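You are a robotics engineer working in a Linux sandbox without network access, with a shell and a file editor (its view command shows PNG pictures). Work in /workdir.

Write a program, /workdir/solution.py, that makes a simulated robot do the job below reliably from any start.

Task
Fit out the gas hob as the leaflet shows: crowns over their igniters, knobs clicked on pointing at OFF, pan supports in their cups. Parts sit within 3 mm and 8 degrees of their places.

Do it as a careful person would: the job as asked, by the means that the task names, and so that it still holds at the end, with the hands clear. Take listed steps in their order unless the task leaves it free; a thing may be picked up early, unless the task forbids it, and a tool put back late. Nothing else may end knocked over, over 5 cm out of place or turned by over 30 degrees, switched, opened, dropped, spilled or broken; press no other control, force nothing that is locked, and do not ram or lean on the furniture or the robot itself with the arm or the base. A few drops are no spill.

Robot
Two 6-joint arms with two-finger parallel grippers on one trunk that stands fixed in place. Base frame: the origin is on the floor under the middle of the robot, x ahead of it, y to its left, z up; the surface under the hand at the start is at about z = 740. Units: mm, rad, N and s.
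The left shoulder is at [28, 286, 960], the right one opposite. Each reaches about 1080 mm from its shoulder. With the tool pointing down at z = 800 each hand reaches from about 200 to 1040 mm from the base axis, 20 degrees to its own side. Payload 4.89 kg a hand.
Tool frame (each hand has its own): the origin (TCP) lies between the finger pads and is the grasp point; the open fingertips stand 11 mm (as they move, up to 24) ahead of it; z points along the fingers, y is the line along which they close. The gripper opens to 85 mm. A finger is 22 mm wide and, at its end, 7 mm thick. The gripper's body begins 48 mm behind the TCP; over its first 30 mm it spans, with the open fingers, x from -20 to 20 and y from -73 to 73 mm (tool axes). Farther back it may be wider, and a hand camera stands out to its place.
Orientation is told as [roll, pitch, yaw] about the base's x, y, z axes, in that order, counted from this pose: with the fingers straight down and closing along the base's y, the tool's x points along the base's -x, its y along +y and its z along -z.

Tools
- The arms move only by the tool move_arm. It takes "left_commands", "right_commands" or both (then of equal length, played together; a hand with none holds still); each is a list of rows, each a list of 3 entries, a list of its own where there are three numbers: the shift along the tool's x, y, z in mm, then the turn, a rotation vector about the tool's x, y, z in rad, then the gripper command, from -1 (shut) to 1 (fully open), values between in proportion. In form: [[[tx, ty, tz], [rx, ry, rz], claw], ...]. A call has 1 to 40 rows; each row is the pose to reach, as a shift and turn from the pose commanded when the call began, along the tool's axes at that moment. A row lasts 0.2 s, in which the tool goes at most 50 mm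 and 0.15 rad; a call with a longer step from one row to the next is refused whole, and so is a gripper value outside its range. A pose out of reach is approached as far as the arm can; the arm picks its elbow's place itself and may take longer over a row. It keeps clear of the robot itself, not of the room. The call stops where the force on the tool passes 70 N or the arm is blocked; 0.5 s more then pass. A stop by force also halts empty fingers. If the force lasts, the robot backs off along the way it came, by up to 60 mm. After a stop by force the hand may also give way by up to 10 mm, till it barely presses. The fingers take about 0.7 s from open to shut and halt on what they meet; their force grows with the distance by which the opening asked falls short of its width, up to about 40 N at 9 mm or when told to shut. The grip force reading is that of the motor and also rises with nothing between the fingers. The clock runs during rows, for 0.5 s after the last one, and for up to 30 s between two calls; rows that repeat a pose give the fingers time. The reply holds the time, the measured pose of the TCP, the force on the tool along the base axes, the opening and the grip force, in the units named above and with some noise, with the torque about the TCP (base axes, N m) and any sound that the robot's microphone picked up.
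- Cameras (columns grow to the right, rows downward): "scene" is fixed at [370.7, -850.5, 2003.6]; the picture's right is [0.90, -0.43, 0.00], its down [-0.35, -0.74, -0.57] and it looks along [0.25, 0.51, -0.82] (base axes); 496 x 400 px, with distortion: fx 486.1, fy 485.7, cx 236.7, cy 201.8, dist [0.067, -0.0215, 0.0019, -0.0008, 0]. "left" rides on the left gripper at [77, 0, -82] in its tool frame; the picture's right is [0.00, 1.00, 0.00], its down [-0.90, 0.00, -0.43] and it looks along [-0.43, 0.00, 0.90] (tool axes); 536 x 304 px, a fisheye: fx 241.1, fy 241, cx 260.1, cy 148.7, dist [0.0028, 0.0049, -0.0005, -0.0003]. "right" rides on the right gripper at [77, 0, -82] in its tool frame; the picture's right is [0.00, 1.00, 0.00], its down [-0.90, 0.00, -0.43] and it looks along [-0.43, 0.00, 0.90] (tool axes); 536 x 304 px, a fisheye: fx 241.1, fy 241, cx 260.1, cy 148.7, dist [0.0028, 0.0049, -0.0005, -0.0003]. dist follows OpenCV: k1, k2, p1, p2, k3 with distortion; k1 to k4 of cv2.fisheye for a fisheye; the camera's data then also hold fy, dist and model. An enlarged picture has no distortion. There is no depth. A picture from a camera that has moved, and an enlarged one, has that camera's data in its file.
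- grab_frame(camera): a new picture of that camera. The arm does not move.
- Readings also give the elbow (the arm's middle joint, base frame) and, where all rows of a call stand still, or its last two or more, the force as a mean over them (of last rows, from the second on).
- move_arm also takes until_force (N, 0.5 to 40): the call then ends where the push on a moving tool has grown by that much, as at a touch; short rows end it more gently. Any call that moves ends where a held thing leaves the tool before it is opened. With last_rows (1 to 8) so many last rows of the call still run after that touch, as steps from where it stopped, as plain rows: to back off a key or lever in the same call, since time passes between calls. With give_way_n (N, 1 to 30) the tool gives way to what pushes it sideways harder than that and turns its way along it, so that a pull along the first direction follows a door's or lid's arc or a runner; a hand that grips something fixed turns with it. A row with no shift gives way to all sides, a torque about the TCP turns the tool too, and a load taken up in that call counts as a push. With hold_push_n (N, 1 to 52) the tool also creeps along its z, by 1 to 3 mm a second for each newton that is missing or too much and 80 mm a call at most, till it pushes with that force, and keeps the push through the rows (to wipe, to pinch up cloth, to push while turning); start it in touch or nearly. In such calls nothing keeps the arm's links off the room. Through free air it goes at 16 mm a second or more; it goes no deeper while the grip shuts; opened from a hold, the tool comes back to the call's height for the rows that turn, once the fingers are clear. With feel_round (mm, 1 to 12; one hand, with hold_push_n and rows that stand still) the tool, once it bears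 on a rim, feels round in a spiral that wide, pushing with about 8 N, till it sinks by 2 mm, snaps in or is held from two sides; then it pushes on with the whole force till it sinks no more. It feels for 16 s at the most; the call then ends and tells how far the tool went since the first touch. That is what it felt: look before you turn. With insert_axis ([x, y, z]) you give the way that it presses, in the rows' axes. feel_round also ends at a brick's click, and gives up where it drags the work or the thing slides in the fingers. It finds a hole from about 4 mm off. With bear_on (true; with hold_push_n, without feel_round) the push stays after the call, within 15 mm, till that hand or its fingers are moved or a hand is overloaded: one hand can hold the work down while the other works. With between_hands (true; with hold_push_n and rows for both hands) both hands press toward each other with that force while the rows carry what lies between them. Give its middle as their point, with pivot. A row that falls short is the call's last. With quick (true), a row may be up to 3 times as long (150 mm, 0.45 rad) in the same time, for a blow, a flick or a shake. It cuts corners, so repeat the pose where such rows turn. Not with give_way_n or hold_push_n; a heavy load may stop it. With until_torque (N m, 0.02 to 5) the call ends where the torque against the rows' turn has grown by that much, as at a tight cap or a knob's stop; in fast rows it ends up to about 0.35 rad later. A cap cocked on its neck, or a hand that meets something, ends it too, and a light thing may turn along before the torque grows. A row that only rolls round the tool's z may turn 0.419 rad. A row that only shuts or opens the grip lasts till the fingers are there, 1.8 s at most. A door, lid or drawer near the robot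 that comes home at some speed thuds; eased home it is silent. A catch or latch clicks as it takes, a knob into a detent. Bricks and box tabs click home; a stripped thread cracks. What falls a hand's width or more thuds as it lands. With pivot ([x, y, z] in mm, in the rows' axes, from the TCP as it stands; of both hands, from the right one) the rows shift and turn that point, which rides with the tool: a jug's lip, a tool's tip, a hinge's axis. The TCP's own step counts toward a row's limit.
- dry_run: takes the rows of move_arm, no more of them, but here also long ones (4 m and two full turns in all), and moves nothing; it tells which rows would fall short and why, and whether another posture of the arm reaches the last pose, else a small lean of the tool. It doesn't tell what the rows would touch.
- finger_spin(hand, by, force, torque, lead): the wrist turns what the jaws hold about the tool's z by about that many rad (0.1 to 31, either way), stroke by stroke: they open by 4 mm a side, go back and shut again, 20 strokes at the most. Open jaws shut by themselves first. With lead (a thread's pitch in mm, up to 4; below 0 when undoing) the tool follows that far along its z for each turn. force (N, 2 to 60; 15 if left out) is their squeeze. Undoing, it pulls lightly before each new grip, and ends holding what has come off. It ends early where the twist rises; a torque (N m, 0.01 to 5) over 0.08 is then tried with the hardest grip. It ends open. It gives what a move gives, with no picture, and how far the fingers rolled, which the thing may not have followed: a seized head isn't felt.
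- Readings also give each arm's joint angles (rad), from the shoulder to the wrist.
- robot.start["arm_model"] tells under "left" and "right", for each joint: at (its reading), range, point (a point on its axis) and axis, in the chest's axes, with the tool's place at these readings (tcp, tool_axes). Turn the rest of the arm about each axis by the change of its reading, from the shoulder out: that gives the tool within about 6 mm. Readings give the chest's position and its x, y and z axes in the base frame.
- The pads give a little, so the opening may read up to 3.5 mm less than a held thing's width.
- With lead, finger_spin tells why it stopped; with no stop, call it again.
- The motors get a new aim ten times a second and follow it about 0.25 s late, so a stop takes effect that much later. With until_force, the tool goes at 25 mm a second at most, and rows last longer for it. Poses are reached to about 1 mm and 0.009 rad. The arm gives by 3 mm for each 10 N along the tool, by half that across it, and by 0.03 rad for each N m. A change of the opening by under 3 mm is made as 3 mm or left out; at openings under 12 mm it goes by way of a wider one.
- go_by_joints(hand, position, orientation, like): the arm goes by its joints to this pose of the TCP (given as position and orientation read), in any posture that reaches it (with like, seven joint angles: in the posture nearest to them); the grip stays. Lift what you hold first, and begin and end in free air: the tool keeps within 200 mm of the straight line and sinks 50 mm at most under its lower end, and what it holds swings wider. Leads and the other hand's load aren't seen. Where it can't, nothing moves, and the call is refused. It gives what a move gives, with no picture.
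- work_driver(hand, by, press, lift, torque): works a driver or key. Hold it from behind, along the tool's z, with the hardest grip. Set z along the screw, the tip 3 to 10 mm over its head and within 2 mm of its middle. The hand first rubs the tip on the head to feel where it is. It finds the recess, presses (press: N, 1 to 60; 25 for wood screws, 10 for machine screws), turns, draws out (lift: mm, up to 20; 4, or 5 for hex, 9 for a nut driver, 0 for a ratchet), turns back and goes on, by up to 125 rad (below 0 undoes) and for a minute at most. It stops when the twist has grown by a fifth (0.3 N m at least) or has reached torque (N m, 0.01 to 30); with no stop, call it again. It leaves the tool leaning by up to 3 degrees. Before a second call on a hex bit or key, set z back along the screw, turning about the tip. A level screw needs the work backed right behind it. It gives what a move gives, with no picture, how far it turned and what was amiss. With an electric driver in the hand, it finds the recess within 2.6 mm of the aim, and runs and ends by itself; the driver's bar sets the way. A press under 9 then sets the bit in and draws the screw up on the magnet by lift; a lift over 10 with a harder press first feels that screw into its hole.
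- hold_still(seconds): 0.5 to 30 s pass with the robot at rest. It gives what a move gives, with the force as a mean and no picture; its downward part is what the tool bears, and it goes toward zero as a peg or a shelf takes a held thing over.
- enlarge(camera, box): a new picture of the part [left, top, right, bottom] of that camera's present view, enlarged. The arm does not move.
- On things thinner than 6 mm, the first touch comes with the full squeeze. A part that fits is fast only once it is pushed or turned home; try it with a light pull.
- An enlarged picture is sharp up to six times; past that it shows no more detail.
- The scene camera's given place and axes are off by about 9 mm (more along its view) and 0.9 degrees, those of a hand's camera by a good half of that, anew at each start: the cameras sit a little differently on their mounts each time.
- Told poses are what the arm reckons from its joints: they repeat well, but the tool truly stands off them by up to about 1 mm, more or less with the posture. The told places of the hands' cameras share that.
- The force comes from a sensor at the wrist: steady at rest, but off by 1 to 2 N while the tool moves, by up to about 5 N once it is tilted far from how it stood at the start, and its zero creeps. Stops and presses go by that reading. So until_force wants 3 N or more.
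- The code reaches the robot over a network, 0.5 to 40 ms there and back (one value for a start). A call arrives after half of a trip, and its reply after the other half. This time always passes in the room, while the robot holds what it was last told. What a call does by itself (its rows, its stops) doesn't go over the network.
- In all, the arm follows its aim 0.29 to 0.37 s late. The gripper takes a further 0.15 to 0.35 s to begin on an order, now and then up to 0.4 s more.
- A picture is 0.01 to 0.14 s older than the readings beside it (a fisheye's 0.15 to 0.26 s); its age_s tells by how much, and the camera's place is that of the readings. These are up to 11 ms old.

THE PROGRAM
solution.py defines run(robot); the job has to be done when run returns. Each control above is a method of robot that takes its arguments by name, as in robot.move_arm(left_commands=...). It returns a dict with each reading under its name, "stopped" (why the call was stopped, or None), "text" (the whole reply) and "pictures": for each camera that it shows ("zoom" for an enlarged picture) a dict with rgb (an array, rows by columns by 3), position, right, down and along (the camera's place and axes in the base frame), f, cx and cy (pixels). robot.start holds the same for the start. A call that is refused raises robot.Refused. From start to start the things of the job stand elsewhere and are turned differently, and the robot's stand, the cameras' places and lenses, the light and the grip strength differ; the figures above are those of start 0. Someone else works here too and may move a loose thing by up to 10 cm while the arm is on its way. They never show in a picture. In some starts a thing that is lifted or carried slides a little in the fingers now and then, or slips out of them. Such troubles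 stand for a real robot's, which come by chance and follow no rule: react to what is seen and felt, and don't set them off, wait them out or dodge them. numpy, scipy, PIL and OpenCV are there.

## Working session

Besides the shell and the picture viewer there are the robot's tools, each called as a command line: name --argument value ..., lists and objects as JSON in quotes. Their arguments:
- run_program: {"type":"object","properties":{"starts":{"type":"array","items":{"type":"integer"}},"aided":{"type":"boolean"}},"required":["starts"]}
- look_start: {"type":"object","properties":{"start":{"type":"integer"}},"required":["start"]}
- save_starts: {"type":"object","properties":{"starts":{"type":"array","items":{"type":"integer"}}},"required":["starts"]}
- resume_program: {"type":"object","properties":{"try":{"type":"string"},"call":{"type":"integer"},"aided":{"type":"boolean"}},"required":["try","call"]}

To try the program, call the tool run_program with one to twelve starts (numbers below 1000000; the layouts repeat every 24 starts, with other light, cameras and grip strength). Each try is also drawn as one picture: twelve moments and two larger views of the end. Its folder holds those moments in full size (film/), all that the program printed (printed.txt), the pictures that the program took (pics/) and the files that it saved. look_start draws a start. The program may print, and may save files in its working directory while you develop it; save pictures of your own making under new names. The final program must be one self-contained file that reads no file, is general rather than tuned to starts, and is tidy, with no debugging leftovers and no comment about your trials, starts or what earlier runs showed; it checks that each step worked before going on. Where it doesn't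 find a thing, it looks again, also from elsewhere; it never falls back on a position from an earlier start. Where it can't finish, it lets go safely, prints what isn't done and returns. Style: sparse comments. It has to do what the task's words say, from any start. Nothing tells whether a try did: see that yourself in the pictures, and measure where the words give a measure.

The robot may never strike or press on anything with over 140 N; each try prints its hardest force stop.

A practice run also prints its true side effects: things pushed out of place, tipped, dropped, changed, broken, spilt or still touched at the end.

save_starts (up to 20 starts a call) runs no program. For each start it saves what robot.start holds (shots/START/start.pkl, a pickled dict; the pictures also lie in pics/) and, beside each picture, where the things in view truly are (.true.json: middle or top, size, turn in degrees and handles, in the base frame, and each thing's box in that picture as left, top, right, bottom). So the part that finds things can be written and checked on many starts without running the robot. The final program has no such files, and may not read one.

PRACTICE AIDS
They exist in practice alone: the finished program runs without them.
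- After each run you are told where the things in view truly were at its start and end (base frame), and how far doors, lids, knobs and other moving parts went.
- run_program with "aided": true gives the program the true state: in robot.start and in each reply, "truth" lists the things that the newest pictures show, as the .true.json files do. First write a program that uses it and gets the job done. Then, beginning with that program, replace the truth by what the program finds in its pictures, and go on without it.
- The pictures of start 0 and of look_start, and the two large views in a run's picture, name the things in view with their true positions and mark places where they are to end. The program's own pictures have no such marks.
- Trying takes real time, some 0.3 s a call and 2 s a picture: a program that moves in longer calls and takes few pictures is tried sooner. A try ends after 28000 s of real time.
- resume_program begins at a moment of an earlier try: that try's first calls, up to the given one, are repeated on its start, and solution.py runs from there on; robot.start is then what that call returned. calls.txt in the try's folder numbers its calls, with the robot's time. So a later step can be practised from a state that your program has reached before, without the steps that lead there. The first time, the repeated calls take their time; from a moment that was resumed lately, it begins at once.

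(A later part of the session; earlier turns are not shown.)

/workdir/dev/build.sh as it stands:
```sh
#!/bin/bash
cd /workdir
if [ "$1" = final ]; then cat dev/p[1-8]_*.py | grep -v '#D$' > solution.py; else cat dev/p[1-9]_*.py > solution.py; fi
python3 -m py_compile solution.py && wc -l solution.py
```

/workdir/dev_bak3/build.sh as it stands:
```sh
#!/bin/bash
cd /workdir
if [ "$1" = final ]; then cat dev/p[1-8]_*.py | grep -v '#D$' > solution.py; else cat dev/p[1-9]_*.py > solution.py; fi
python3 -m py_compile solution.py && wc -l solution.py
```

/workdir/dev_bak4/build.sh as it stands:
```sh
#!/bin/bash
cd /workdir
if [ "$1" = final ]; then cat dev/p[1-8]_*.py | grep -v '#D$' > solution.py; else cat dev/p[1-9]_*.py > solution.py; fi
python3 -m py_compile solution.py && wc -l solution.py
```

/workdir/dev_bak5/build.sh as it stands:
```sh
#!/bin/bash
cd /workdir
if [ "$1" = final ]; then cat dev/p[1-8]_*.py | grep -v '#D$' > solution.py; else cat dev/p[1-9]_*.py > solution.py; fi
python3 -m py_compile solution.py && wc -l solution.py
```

```bash
cd /workdir; cmp solution.py final_v3.py && echo same; dev/build.sh; diff <(grep -v '#D' solution.py) final_v3.py | head -60; grep -n truth solution.py | head
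```

```text
same
1755 solution.py
1705,1706d1704
< 
< 
```

run_program --starts '[124,125,126,127,128,129,130,131,132,133,134,135]' --aided true

```text
start 124: the program ran to its end; ended at 1082 s after 500 calls; force stops 0; side effects: none; picture: runs/039_start124/film.png
truly, at the start (base frame, mm): small burner crown middle [731.0, -176.0, 750.0], turned 9.0 degrees; small burner cap middle [845.0, -201.0, 747.0], turned -11.0 degrees; medium burner crown middle [721.0, -261.0, 750.0], turned -98.0 degrees; medium burner cap middle [881.0, -307.0, 747.0], turned 28.0 degrees; large burner crown middle [592.0, -402.0, 750.0], turned -79.0 degrees; large burner cap middle [840.0, -454.0, 747.0], turned -177.0 degrees; knob bezel middle [935.0, -227.0, 744.0], turned 11.0 degrees; knob bezel middle [1033.0, -312.0, 744.0], turned 89.0 degrees; knob bezel middle [938.0, -428.0, 744.0], turned -15.0 degrees; long pan support middle [678.0, 554.0, 763.0], turned 168.0 degrees; square pan support middle [556.0, -234.0, 763.0], turned -92.0 degrees; hob knob middle [894.0, 401.0, 754.0], turned -114.0 degrees; hob knob middle [1068.0, 394.0, 754.0], turned -8.0 degrees; hob knob middle [878.0, 605.0, 754.0], turned -135.0 degrees
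truly, at the end (base frame, mm): small burner crown middle [670.0, 223.0, 793.0], turned -90.0 degrees; small burner cap middle [677.0, 223.0, 803.0], turned 19.0 degrees; medium burner crown middle [845.0, 223.0, 793.0], turned -90.0 degrees; medium burner cap middle [851.0, 223.0, 803.0], turned 58.0 degrees; large burner crown middle [785.0, 7.0, 793.0], turned -90.0 degrees; large burner cap middle [792.0, 6.0, 803.0], turned -148.0 degrees; knob bezel middle [540.0, 189.0, 786.0], turned 34.0 degrees; knob bezel middle [540.0, 40.0, 786.0], turned -85.0 degrees; knob bezel middle [540.0, 115.0, 786.0], turned 27.0 degrees; long pan support middle [764.0, 223.0, 805.0], turned 90.0 degrees; square pan support middle [792.0, 7.0, 805.0], turned -90.0 degrees; hob knob middle [540.0, 115.0, 808.0], turned -90.0 degrees; hob knob middle [540.0, 40.0, 808.0], turned -90.0 degrees; hob knob middle [540.0, 190.0, 808.0], turned -90.0 degrees
The hob is fitted out.

start 125: the program ran to its end; ended at 872 s after 451 calls; force stops 0; side effects: none; picture: runs/039_start125/film.png
truly, at the start (base frame, mm): small burner crown middle [741.0, -317.0, 750.0], turned -51.0 degrees; small burner cap middle [1003.0, -500.0, 747.0], turned 97.0 degrees; medium burner crown middle [744.0, -407.0, 750.0], turned -6.0 degrees; medium burner cap middle [844.0, -296.0, 747.0], turned -97.0 degrees; large burner crown middle [835.0, -533.0, 750.0], turned 59.0 degrees; large burner cap middle [1059.0, -349.0, 747.0], turned 20.0 degrees; knob bezel middle [601.0, -283.0, 744.0], turned 0.0 degrees; knob bezel middle [825.0, -433.0, 744.0], turned -1.0 degrees; knob bezel middle [920.0, -307.0, 744.0], turned 45.0 degrees; long pan support middle [646.0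, 461.0, 763.0], turned -167.0 degrees; square pan support middle [582.0, -451.0, 763.0], turned -168.0 degrees; hob knob middle [1000.0, 303.0, 754.0], turned -80.0 degrees; hob knob middle [890.0, 468.0, 754.0], turned 101.0 degrees; hob knob middle [883.0, 579.0, 754.0], turned 24.0 degrees
truly, at the end (base frame, mm): small burner crown middle [671.0, 123.0, 793.0], turned -90.0 degrees; small burner cap middle [678.0, 123.0, 803.0], turned 136.0 degrees; medium burner crown middle [845.0, 123.0, 793.0], turned -90.0 degrees; medium burner cap middle [852.0, 123.0, 803.0], turned -67.0 degrees; large burner crown middle [784.0, -93.0, 793.0], turned -90.0 degrees; large burner cap middle [792.0, -94.0, 803.0], turned 40.0 degrees; knob bezel middle [540.0, 90.0, 786.0], turned -49.0 degrees; knob bezel middle [540.0, 15.0, 786.0], turned 38.0 degrees; knob bezel middle [540.0, -60.0, 786.0], turned 75.0 degrees; long pan support middle [764.0, 123.0, 805.0], turned 90.0 degrees; square pan support middle [792.0, -93.0, 805.0], turned -180.0 degrees; hob knob middle [540.0, -60.0, 808.0], turned -90.0 degrees; hob knob middle [540.0, 15.0, 808.0], turned -90.0 degrees; hob knob middle [540.0, 90.0, 808.0], turned -90.0 degrees
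The hob is fitted out.

start 126: the program ran to its end; ended at 761 s after 405 calls; force stops 0; side effects: none; picture: runs/039_start126/film.png
truly, at the start (base frame, mm): small burner crown middle [790.0, -170.0, 750.0], turned 83.0 degrees; small burner cap middle [865.0, -197.0, 747.0], turned 162.0 degrees; medium burner crown middle [758.0, -302.0, 750.0], turned -95.0 degrees; medium burner cap middle [1044.0, -304.0, 747.0], turned -61.0 degrees; large burner crown middle [736.0, -435.0, 750.0], turned -174.0 degrees; large burner cap middle [890.0, -318.0, 747.0], turned -162.0 degrees; knob bezel middle [975.0, -449.0, 744.0], turned -97.0 degrees; knob bezel middle [952.0, -207.0, 744.0], turned -122.0 degrees; knob bezel middle [914.0, -474.0, 744.0], turned 10.0 degrees; long pan support middle [625.0, 553.0, 763.0], turned -155.0 degrees; square pan support middle [567.0, -290.0, 763.0], turned -98.0 degrees; hob knob middle [961.0, 453.0, 754.0], turned 116.0 degrees; hob knob middle [891.0, 515.0, 754.0], turned -180.0 degrees; hob knob middle [1025.0, 546.0, 754.0], turned 6.0 degrees
truly, at the end (base frame, mm): small burner crown middle [670.0, 224.0, 793.0], turned -90.0 degrees; small burner cap middle [676.0, 223.0, 803.0], turned 123.0 degrees; medium burner crown middle [844.0, 224.0, 793.0], turned -90.0 degrees; medium burner cap middle [851.0, 223.0, 803.0], turned -31.0 degrees; large burner crown middle [785.0, 7.0, 793.0], turned -90.0 degrees; large burner cap middle [792.0, 6.0, 803.0], turned -102.0 degrees; knob bezel middle [540.0, 40.0, 786.0], turned -58.0 degrees; knob bezel middle [540.0, 115.0, 786.0], turned -92.0 degrees; knob bezel middle [540.0, 189.0, 786.0], turned 60.0 degrees; long pan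 support middle [765.0, 222.0, 805.0], turned 90.0 degrees; square pan support middle [792.0, 7.0, 805.0], turned -90.0 degrees; hob knob middle [540.0, 115.0, 808.0], turned -90.0 degrees; hob knob middle [540.0, 190.0, 808.0], turned -90.0 degrees; hob knob middle [540.0, 40.0, 808.0], turned -90.0 degrees
The hob is fitted out.

start 127: the program ran to its end; ended at 772 s after 407 calls; force stops 0; side effects: none; picture: runs/039_start127/film.png
truly, at the start (base frame, mm): small burner crown middle [740.0, -209.0, 750.0], turned 110.0 degrees; small burner cap middle [848.0, -204.0, 747.0], turned -154.0 degrees; medium burner crown middle [757.0, -300.0, 750.0], turned -6.0 degrees; medium burner cap middle [1053.0, -267.0, 747.0], turned 106.0 degrees; large burner crown middle [738.0, -396.0, 750.0], turned -75.0 degrees; large burner cap middle [1014.0, -499.0, 747.0], turned -166.0 degrees; knob bezel middle [924.0, -237.0, 744.0], turned 155.0 degrees; knob bezel middle [825.0, -371.0, 744.0], turned -177.0 degrees; knob bezel middle [888.0, -333.0, 744.0], turned -91.0 degrees; long pan support middle [642.0, 477.0, 763.0], turned -93.0 degrees; square pan support middle [546.0, -306.0, 763.0], turned 81.0 degrees; hob knob middle [935.0, 356.0, 754.0], turned 72.0 degrees; hob knob middle [902.0, 416.0, 754.0], turned -155.0 degrees; hob knob middle [764.0, 617.0, 754.0], turned 173.0 degrees
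truly, at the end (base frame, mm): small burner crown middle [670.0, 173.0, 793.0], turned -90.0 degrees; small burner cap middle [677.0, 172.0, 803.0], turned 160.0 degrees; medium burner crown middle [845.0, 173.0, 793.0], turned -90.0 degrees; medium burner cap middle [852.0, 174.0, 803.0], turned 136.0 degrees; large burner crown middle [785.0, -43.0, 793.0], turned -90.0 degrees; large burner cap middle [792.0, -43.0, 803.0], turned -130.0 degrees; knob bezel middle [540.0, -10.0, 786.0], turned 135.0 degrees; knob bezel middle [540.0, 140.0, 786.0], turned -137.0 degrees; knob bezel middle [540.0, 65.0, 786.0], turned -61.0 degrees; long pan support middle [765.0, 173.0, 805.0], turned -90.0 degrees; square pan support middle [792.0, -43.0, 805.0], turned 90.0 degrees; hob knob middle [540.0, -10.0, 808.0], turned -90.0 degrees; hob knob middle [540.0, 65.0, 808.0], turned -90.0 degrees; hob knob middle [540.0, 140.0, 808.0], turned -90.0 degrees
The hob is fitted out.

start 128: the program ran to its end; ended at 824 s after 429 calls; force stops 0; side effects: none; picture: runs/039_start128/film.png
truly, at the start (base frame, mm): small burner crown middle [712.0, -226.0, 750.0], turned -170.0 degrees; small burner cap middle [892.0, -289.0, 747.0], turned 131.0 degrees; medium burner crown middle [726.0, -318.0, 750.0], turned -130.0 degrees; medium burner cap middle [989.0, -282.0, 747.0], turned -103.0 degrees; large burner crown middle [724.0, -438.0, 750.0], turned 131.0 degrees; large burner cap middle [857.0, -410.0, 747.0], turned -79.0 degrees; knob bezel middle [804.0, -227.0, 744.0], turned 62.0 degrees; knob bezel middle [1062.0, -193.0, 744.0], turned -1.0 degrees; knob bezel middle [974.0, -389.0, 744.0], turned 83.0 degrees; long pan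 support middle [634.0, 454.0, 763.0], turned -88.0 degrees; square pan support middle [560.0, -405.0, 763.0], turned 175.0 degrees; hob knob middle [870.0, 361.0, 754.0], turned -68.0 degrees; hob knob middle [951.0, 443.0, 754.0], turned -90.0 degrees; hob knob middle [966.0, 542.0, 754.0], turned -103.0 degrees
truly, at the end (base frame, mm): small burner crown middle [670.0, 173.0, 793.0], turned -90.0 degrees; small burner cap middle [676.0, 173.0, 803.0], turned 171.0 degrees; medium burner crown middle [845.0, 173.0, 793.0], turned -90.0 degrees; medium burner cap middle [851.0, 173.0, 803.0], turned -73.0 degrees; large burner crown middle [784.0, -43.0, 793.0], turned -90.0 degrees; large burner cap middle [791.0, -43.0, 803.0], turned -49.0 degrees; knob bezel middle [540.0, 140.0, 786.0], turned 22.0 degrees; knob bezel middle [540.0, -10.0, 786.0], turned 158.0 degrees; knob bezel middle [540.0, 65.0, 786.0], turned 123.0 degrees; long pan support middle [765.0, 173.0, 805.0], turned -90.0 degrees; square pan support middle [792.0, -43.0, 805.0], turned -180.0 degrees; hob knob middle [540.0, 140.0, 808.0], turned -90.0 degrees; hob knob middle [540.0, 65.0, 808.0], turned -90.0 degrees; hob knob middle [540.0, -10.0, 808.0], turned -90.0 degrees
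The hob is fitted out.

start 129: the program ran to its end; ended at 809 s after 422 calls; force stops 0; side effects: none; picture: runs/039_start129/film.png
truly, at the start (base frame, mm): small burner crown middle [815.0, -296.0, 750.0], turned -107.0 degrees; small burner cap middle [1104.0, -389.0, 747.0], turned 109.0 degrees; medium burner crown middle [706.0, -361.0, 750.0], turned -114.0 degrees; medium burner cap middle [914.0, -270.0, 747.0], turned 180.0 degrees; large burner crown middle [848.0, -511.0, 750.0], turned -61.0 degrees; large burner cap middle [969.0, -545.0, 747.0], turned -113.0 degrees; knob bezel middle [903.0, -405.0, 744.0], turned 139.0 degrees; knob bezel middle [823.0, -379.0, 744.0], turned -113.0 degrees; knob bezel middle [661.0, -536.0, 744.0], turned 176.0 degrees; long pan support middle [666.0, 369.0, 763.0], turned -88.0 degrees; square pan support middle [556.0, -364.0, 763.0], turned -89.0 degrees; hob knob middle [882.0, 306.0, 754.0], turned 134.0 degrees; hob knob middle [939.0, 387.0, 754.0], turned 113.0 degrees; hob knob middle [975.0, 478.0, 754.0], turned 55.0 degrees
truly, at the end (base frame, mm): small burner crown middle [670.0, 123.0, 793.0], turned -90.0 degrees; small burner cap middle [678.0, 123.0, 803.0], turned -146.0 degrees; medium burner crown middle [844.0, 123.0, 793.0], turned -90.0 degrees; medium burner cap middle [852.0, 124.0, 803.0], turned 170.0 degrees; large burner crown middle [785.0, -93.0, 793.0], turned -90.0 degrees; large burner cap middle [792.0, -93.0, 803.0], turned -4.0 degrees; knob bezel middle [540.0, -60.0, 786.0], turned 179.0 degrees; knob bezel middle [540.0, 15.0, 786.0], turned -113.0 degrees; knob bezel middle [540.0, 90.0, 786.0], turned -123.0 degrees; long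 pan support middle [765.0, 123.0, 805.0], turned -90.0 degrees; square pan support middle [792.0, -93.0, 805.0], turned -90.0 degrees; hob knob middle [540.0, 90.0, 808.0], turned -90.0 degrees; hob knob middle [540.0, 15.0, 808.0], turned -90.0 degrees; hob knob middle [540.0, -60.0, 808.0], turned -90.0 degrees
The hob is fitted out.

start 130: the program ran to its end; ended at 801 s after 422 calls; force stops 0; side effects: none; picture: runs/039_start130/film.png
truly, at the start (base frame, mm): small burner crown middle [792.0, -340.0, 750.0], turned -67.0 degrees; small burner cap middle [549.0, -543.0, 747.0], turned -177.0 degrees; medium burner crown middle [748.0, -441.0, 750.0], turned -176.0 degrees; medium burner cap middle [963.0, -372.0, 747.0], turned -2.0 degrees; large burner crown middle [798.0, -563.0, 750.0], turned -50.0 degrees; large burner cap middle [968.0, -568.0, 747.0], turned -69.0 degrees; knob bezel middle [1078.0, -388.0, 744.0], turned 144.0 degrees; knob bezel middle [978.0, -474.0, 744.0], turned -41.0 degrees; knob bezel middle [870.0, -346.0, 744.0], turned 94.0 degrees; long pan support middle [640.0, 328.0, 763.0], turned -93.0 degrees; square pan support middle [595.0, -407.0, 763.0], turned -92.0 degrees; hob knob middle [888.0, 262.0, 754.0], turned -74.0 degrees; hob knob middle [1046.0, 300.0, 754.0], turned 90.0 degrees; hob knob middle [908.0, 416.0, 754.0], turned -110.0 degrees
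truly, at the end (base frame, mm): small burner crown middle [670.0, 73.0, 793.0], turned -90.0 degrees; small burner cap middle [677.0, 73.0, 803.0], turned -67.0 degrees; medium burner crown middle [844.0, 73.0, 793.0], turned -90.0 degrees; medium burner cap middle [852.0, 72.0, 803.0], turned 28.0 degrees; large burner crown middle [785.0, -143.0, 793.0], turned -90.0 degrees; large burner cap middle [792.0, -143.0, 803.0], turned -42.0 degrees; knob bezel middle [540.0, -110.0, 786.0], turned -57.0 degrees; knob bezel middle [540.0, -35.0, 786.0], turned -1.0 degrees; knob bezel middle [540.0, 40.0, 786.0], turned 172.0 degrees; long pan support middle [764.0, 72.0, 805.0], turned -90.0 degrees; square pan support middle [793.0, -143.0, 805.0], turned -90.0 degrees; hob knob middle [540.0, 40.0, 808.0], turned -90.0 degrees; hob knob middle [540.0, -110.0, 808.0], turned -90.0 degrees; hob knob middle [540.0, -35.0, 808.0], turned -90.0 degrees
The hob is fitted out.

start 131: the program ran to its end; ended at 920 s after 470 calls; force stops 0; side effects: none; picture: runs/039_start131/film.png
truly, at the start (base frame, mm): small burner crown middle [725.0, -238.0, 750.0], turned -76.0 degrees; small burner cap middle [818.0, -226.0, 747.0], turned -81.0 degrees; medium burner crown middle [729.0, -314.0, 750.0], turned -125.0 degrees; medium burner cap middle [831.0, -311.0, 747.0], turned -162.0 degrees; large burner crown middle [758.0, -434.0, 750.0], turned -124.0 degrees; large burner cap middle [1006.0, -328.0, 747.0], turned 123.0 degrees; knob bezel middle [885.0, -233.0, 744.0], turned -177.0 degrees; knob bezel middle [869.0, -485.0, 744.0], turned 64.0 degrees; knob bezel middle [626.0, -442.0, 744.0], turned 100.0 degrees; long pan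 support middle [647.0, 441.0, 763.0], turned -95.0 degrees; square pan support middle [572.0, -300.0, 763.0], turned -90.0 degrees; hob knob middle [999.0, 373.0, 754.0], turned -76.0 degrees; hob knob middle [1026.0, 468.0, 754.0], turned -97.0 degrees; hob knob middle [859.0, 609.0, 754.0], turned 81.0 degrees
truly, at the end (base frame, mm): small burner crown middle [670.0, 173.0, 793.0], turned -90.0 degrees; small burner cap middle [677.0, 172.0, 803.0], turned 20.0 degrees; medium burner crown middle [844.0, 173.0, 793.0], turned -90.0 degrees; medium burner cap middle [852.0, 173.0, 803.0], turned -152.0 degrees; large burner crown middle [785.0, -43.0, 793.0], turned -90.0 degrees; large burner cap middle [793.0, -43.0, 803.0], turned 143.0 degrees; knob bezel middle [540.0, -10.0, 786.0], turned 163.0 degrees; knob bezel middle [540.0, 65.0, 786.0], turned 115.0 degrees; knob bezel middle [540.0, 139.0, 786.0], turned -160.0 degrees; long pan support middle [765.0, 173.0, 805.0], turned -90.0 degrees; square pan support middle [792.0, -44.0, 805.0], turned -90.0 degrees; hob knob middle [540.0, 65.0, 808.0], turned -90.0 degrees; hob knob middle [540.0, -10.0, 808.0], turned -90.0 degrees; hob knob middle [540.0, 140.0, 808.0], turned -90.0 degrees
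The hob is fitted out.

start 132: the program ran to its end; ended at 708 s after 385 calls; force stops 0; side effects: none; picture: runs/039_start132/film.png
truly, at the start (base frame, mm): small burner crown middle [607.0, 113.0, 750.0], turned 152.0 degrees; small burner cap middle [683.0, 80.0, 747.0], turned -67.0 degrees; medium burner crown middle [597.0, 12.0, 750.0], turned 94.0 degrees; medium burner cap middle [698.0, 3.0, 747.0], turned -85.0 degrees; large burner crown middle [525.0, -116.0, 750.0], turned 23.0 degrees; large burner cap middle [814.0, 64.0, 747.0], turned -117.0 degrees; knob bezel middle [976.0, 93.0, 744.0], turned 50.0 degrees; knob bezel middle [672.0, -99.0, 744.0], turned -150.0 degrees; knob bezel middle [857.0, -81.0, 744.0], turned -105.0 degrees; long pan support middle [507.0, 792.0, 763.0], turned -90.0 degrees; square pan support middle [411.0, 61.0, 763.0], turned -87.0 degrees; hob knob middle [805.0, 738.0, 754.0], turned 46.0 degrees; hob knob middle [854.0, 798.0, 754.0], turned -83.0 degrees; hob knob middle [718.0, 949.0, 754.0], turned -71.0 degrees
truly, at the end (base frame, mm): small burner crown middle [520.0, 522.0, 793.0], turned -90.0 degrees; small burner cap middle [526.0, 523.0, 803.0], turned -17.0 degrees; medium burner crown middle [694.0, 522.0, 793.0], turned -90.0 degrees; medium burner cap middle [701.0, 522.0, 803.0], turned -20.0 degrees; large burner crown middle [635.0, 307.0, 793.0], turned -90.0 degrees; large burner cap middle [642.0, 308.0, 803.0], turned -98.0 degrees; knob bezel middle [390.0, 340.0, 786.0], turned -100.0 degrees; knob bezel middle [390.0, 490.0, 786.0], turned -90.0 degrees; knob bezel middle [390.0, 415.0, 786.0], turned -79.0 degrees; long pan support middle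 [615.0, 523.0, 805.0], turned -90.0 degrees; square pan support middle [642.0, 307.0, 805.0], turned -90.0 degrees; hob knob middle [390.0, 415.0, 808.0], turned -90.0 degrees; hob knob middle [390.0, 340.0, 808.0], turned -90.0 degrees; hob knob middle [390.0, 490.0, 808.0], turned -90.0 degrees
The hob is fitted out.

start 133: the program ran to its end; ended at 965 s after 497 calls; force stops 0; side effects: none; picture: runs/039_start133/film.png
truly, at the start (base frame, mm): small burner crown middle [700.0, -296.0, 750.0], turned 37.0 degrees; small burner cap middle [720.0, -393.0, 747.0], turned 77.0 degrees; medium burner crown middle [804.0, -368.0, 750.0], turned -118.0 degrees; medium burner cap middle [917.0, -532.0, 747.0], turned -60.0 degrees; large burner crown middle [787.0, -549.0, 750.0], turned -59.0 degrees; large burner cap middle [1098.0, -221.0, 747.0], turned -87.0 degrees; knob bezel middle [951.0, -297.0, 744.0], turned 84.0 degrees; knob bezel middle [871.0, -278.0, 744.0], turned -36.0 degrees; knob bezel middle [1071.0, -340.0, 744.0], turned 65.0 degrees; long pan support middle [705.0, 413.0, 763.0], turned 96.0 degrees; square pan support middle [558.0, -366.0, 763.0], turned 178.0 degrees; hob knob middle [971.0, 281.0, 754.0], turned 51.0 degrees; hob knob middle [976.0, 390.0, 754.0], turned 68.0 degrees; hob knob middle [976.0, 481.0, 754.0], turned 179.0 degrees
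truly, at the end (base frame, mm): small burner crown middle [670.0, 123.0, 793.0], turned -90.0 degrees; small burner cap middle [677.0, 122.0, 803.0], turned 127.0 degrees; medium burner crown middle [845.0, 123.0, 793.0], turned -90.0 degrees; medium burner cap middle [852.0, 123.0, 803.0], turned -20.0 degrees; large burner crown middle [785.0, -93.0, 793.0], turned -90.0 degrees; large burner cap middle [792.0, -94.0, 803.0], turned -45.0 degrees; knob bezel middle [540.0, 15.0, 786.0], turned 118.0 degrees; knob bezel middle [540.0, 90.0, 786.0], turned 39.0 degrees; knob bezel middle [540.0, -60.0, 786.0], turned -135.0 degrees; long pan support middle [765.0, 123.0, 805.0], turned 90.0 degrees; square pan support middle [793.0, -93.0, 805.0], turned -90.0 degrees; hob knob middle [540.0, 90.0, 808.0], turned -90.0 degrees; hob knob middle [540.0, -60.0, 808.0], turned -90.0 degrees; hob knob middle [540.0, 15.0, 808.0], turned -90.0 degrees
The hob is fitted out.

start 134: the program ran to its end; ended at 824 s after 418 calls; force stops 0; side effects: none; picture: runs/039_start134/film.png
truly, at the start (base frame, mm): small burner crown middle [704.0, -322.0, 750.0], turned 28.0 degrees; small burner cap middle [803.0, -317.0, 747.0], turned 162.0 degrees; medium burner crown middle [719.0, -420.0, 750.0], turned -103.0 degrees; medium burner cap middle [822.0, -428.0, 747.0], turned -77.0 degrees; large burner crown middle [592.0, -605.0, 750.0], turned -49.0 degrees; large burner cap middle [814.0, -557.0, 747.0], turned 14.0 degrees; knob bezel middle [902.0, -401.0, 744.0], turned 161.0 degrees; knob bezel middle [991.0, -387.0, 744.0], turned 122.0 degrees; knob bezel middle [901.0, -482.0, 744.0], turned -125.0 degrees; long pan support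 middle [653.0, 357.0, 763.0], turned -93.0 degrees; square pan support middle [563.0, -433.0, 763.0], turned -88.0 degrees; hob knob middle [981.0, 306.0, 754.0], turned 152.0 degrees; hob knob middle [1003.0, 235.0, 754.0], turned 81.0 degrees; hob knob middle [923.0, 401.0, 754.0], turned -96.0 degrees
truly, at the end (base frame, mm): small burner crown middle [669.0, 73.0, 793.0], turned -90.0 degrees; small burner cap middle [676.0, 73.0, 803.0], turned -88.0 degrees; medium burner crown middle [844.0, 73.0, 793.0], turned -90.0 degrees; medium burner cap middle [851.0, 73.0, 803.0], turned -37.0 degrees; large burner crown middle [785.0, -144.0, 793.0], turned -90.0 degrees; large burner cap middle [791.0, -144.0, 803.0], turned 54.0 degrees; knob bezel middle [540.0, -35.0, 786.0], turned -159.0 degrees; knob bezel middle [540.0, -110.0, 786.0], turned 141.0 degrees; knob bezel middle [540.0, 40.0, 786.0], turned -85.0 degrees; long pan support middle [765.0, 73.0, 805.0], turned -90.0 degrees; square pan support middle [792.0, -143.0, 805.0], turned -90.0 degrees; hob knob middle [540.0, -35.0, 808.0], turned -90.0 degrees; hob knob middle [540.0, -110.0, 808.0], turned -90.0 degrees; hob knob middle [540.0, 40.0, 808.0], turned -90.0 degrees
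The hob is fitted out.

start 135: the program ran to its end; ended at 767 s after 404 calls; force stops 0; side effects: none; picture: runs/039_start135/film.png
truly, at the start (base frame, mm): small burner crown middle [753.0, -335.0, 750.0], turned 163.0 degrees; small burner cap middle [955.0, -305.0, 747.0], turned 50.0 degrees; medium burner crown middle [797.0, -462.0, 750.0], turned -5.0 degrees; medium burner cap middle [928.0, -392.0, 747.0], turned -90.0 degrees; large burner crown middle [743.0, -586.0, 750.0], turned -123.0 degrees; large burner cap middle [853.0, -606.0, 747.0], turned -107.0 degrees; knob bezel middle [1107.0, -288.0, 744.0], turned 153.0 degrees; knob bezel middle [842.0, -308.0, 744.0], turned -129.0 degrees; knob bezel middle [1040.0, -549.0, 744.0], turned -129.0 degrees; long pan support middle [656.0, 374.0, 763.0], turned -91.0 degrees; square pan support middle [561.0, -441.0, 763.0], turned -87.0 degrees; hob knob middle [973.0, 279.0, 754.0], turned -107.0 degrees; hob knob middle [916.0, 404.0, 754.0], turned -123.0 degrees; hob knob middle [879.0, 488.0, 754.0], turned -53.0 degrees
truly, at the end (base frame, mm): small burner crown middle [669.0, 74.0, 793.0], turned -90.0 degrees; small burner cap middle [676.0, 74.0, 803.0], turned 110.0 degrees; medium burner crown middle [844.0, 73.0, 793.0], turned -90.0 degrees; medium burner cap middle [851.0, 72.0, 803.0], turned -49.0 degrees; large burner crown middle [785.0, -143.0, 793.0], turned -90.0 degrees; large burner cap middle [792.0, -143.0, 803.0], turned -27.0 degrees; knob bezel middle [540.0, -110.0, 786.0], turned -47.0 degrees; knob bezel middle [540.0, 40.0, 786.0], turned -9.0 degrees; knob bezel middle [540.0, -35.0, 786.0], turned 71.0 degrees; long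 pan support middle [765.0, 73.0, 805.0], turned -90.0 degrees; square pan support middle [792.0, -143.0, 805.0], turned -90.0 degrees; hob knob middle [540.0, -110.0, 808.0], turned -89.0 degrees; hob knob middle [540.0, -35.0, 808.0], turned -90.0 degrees; hob knob middle [540.0, 40.0, 808.0], turned -90.0 degrees
The hob is fitted out.
```

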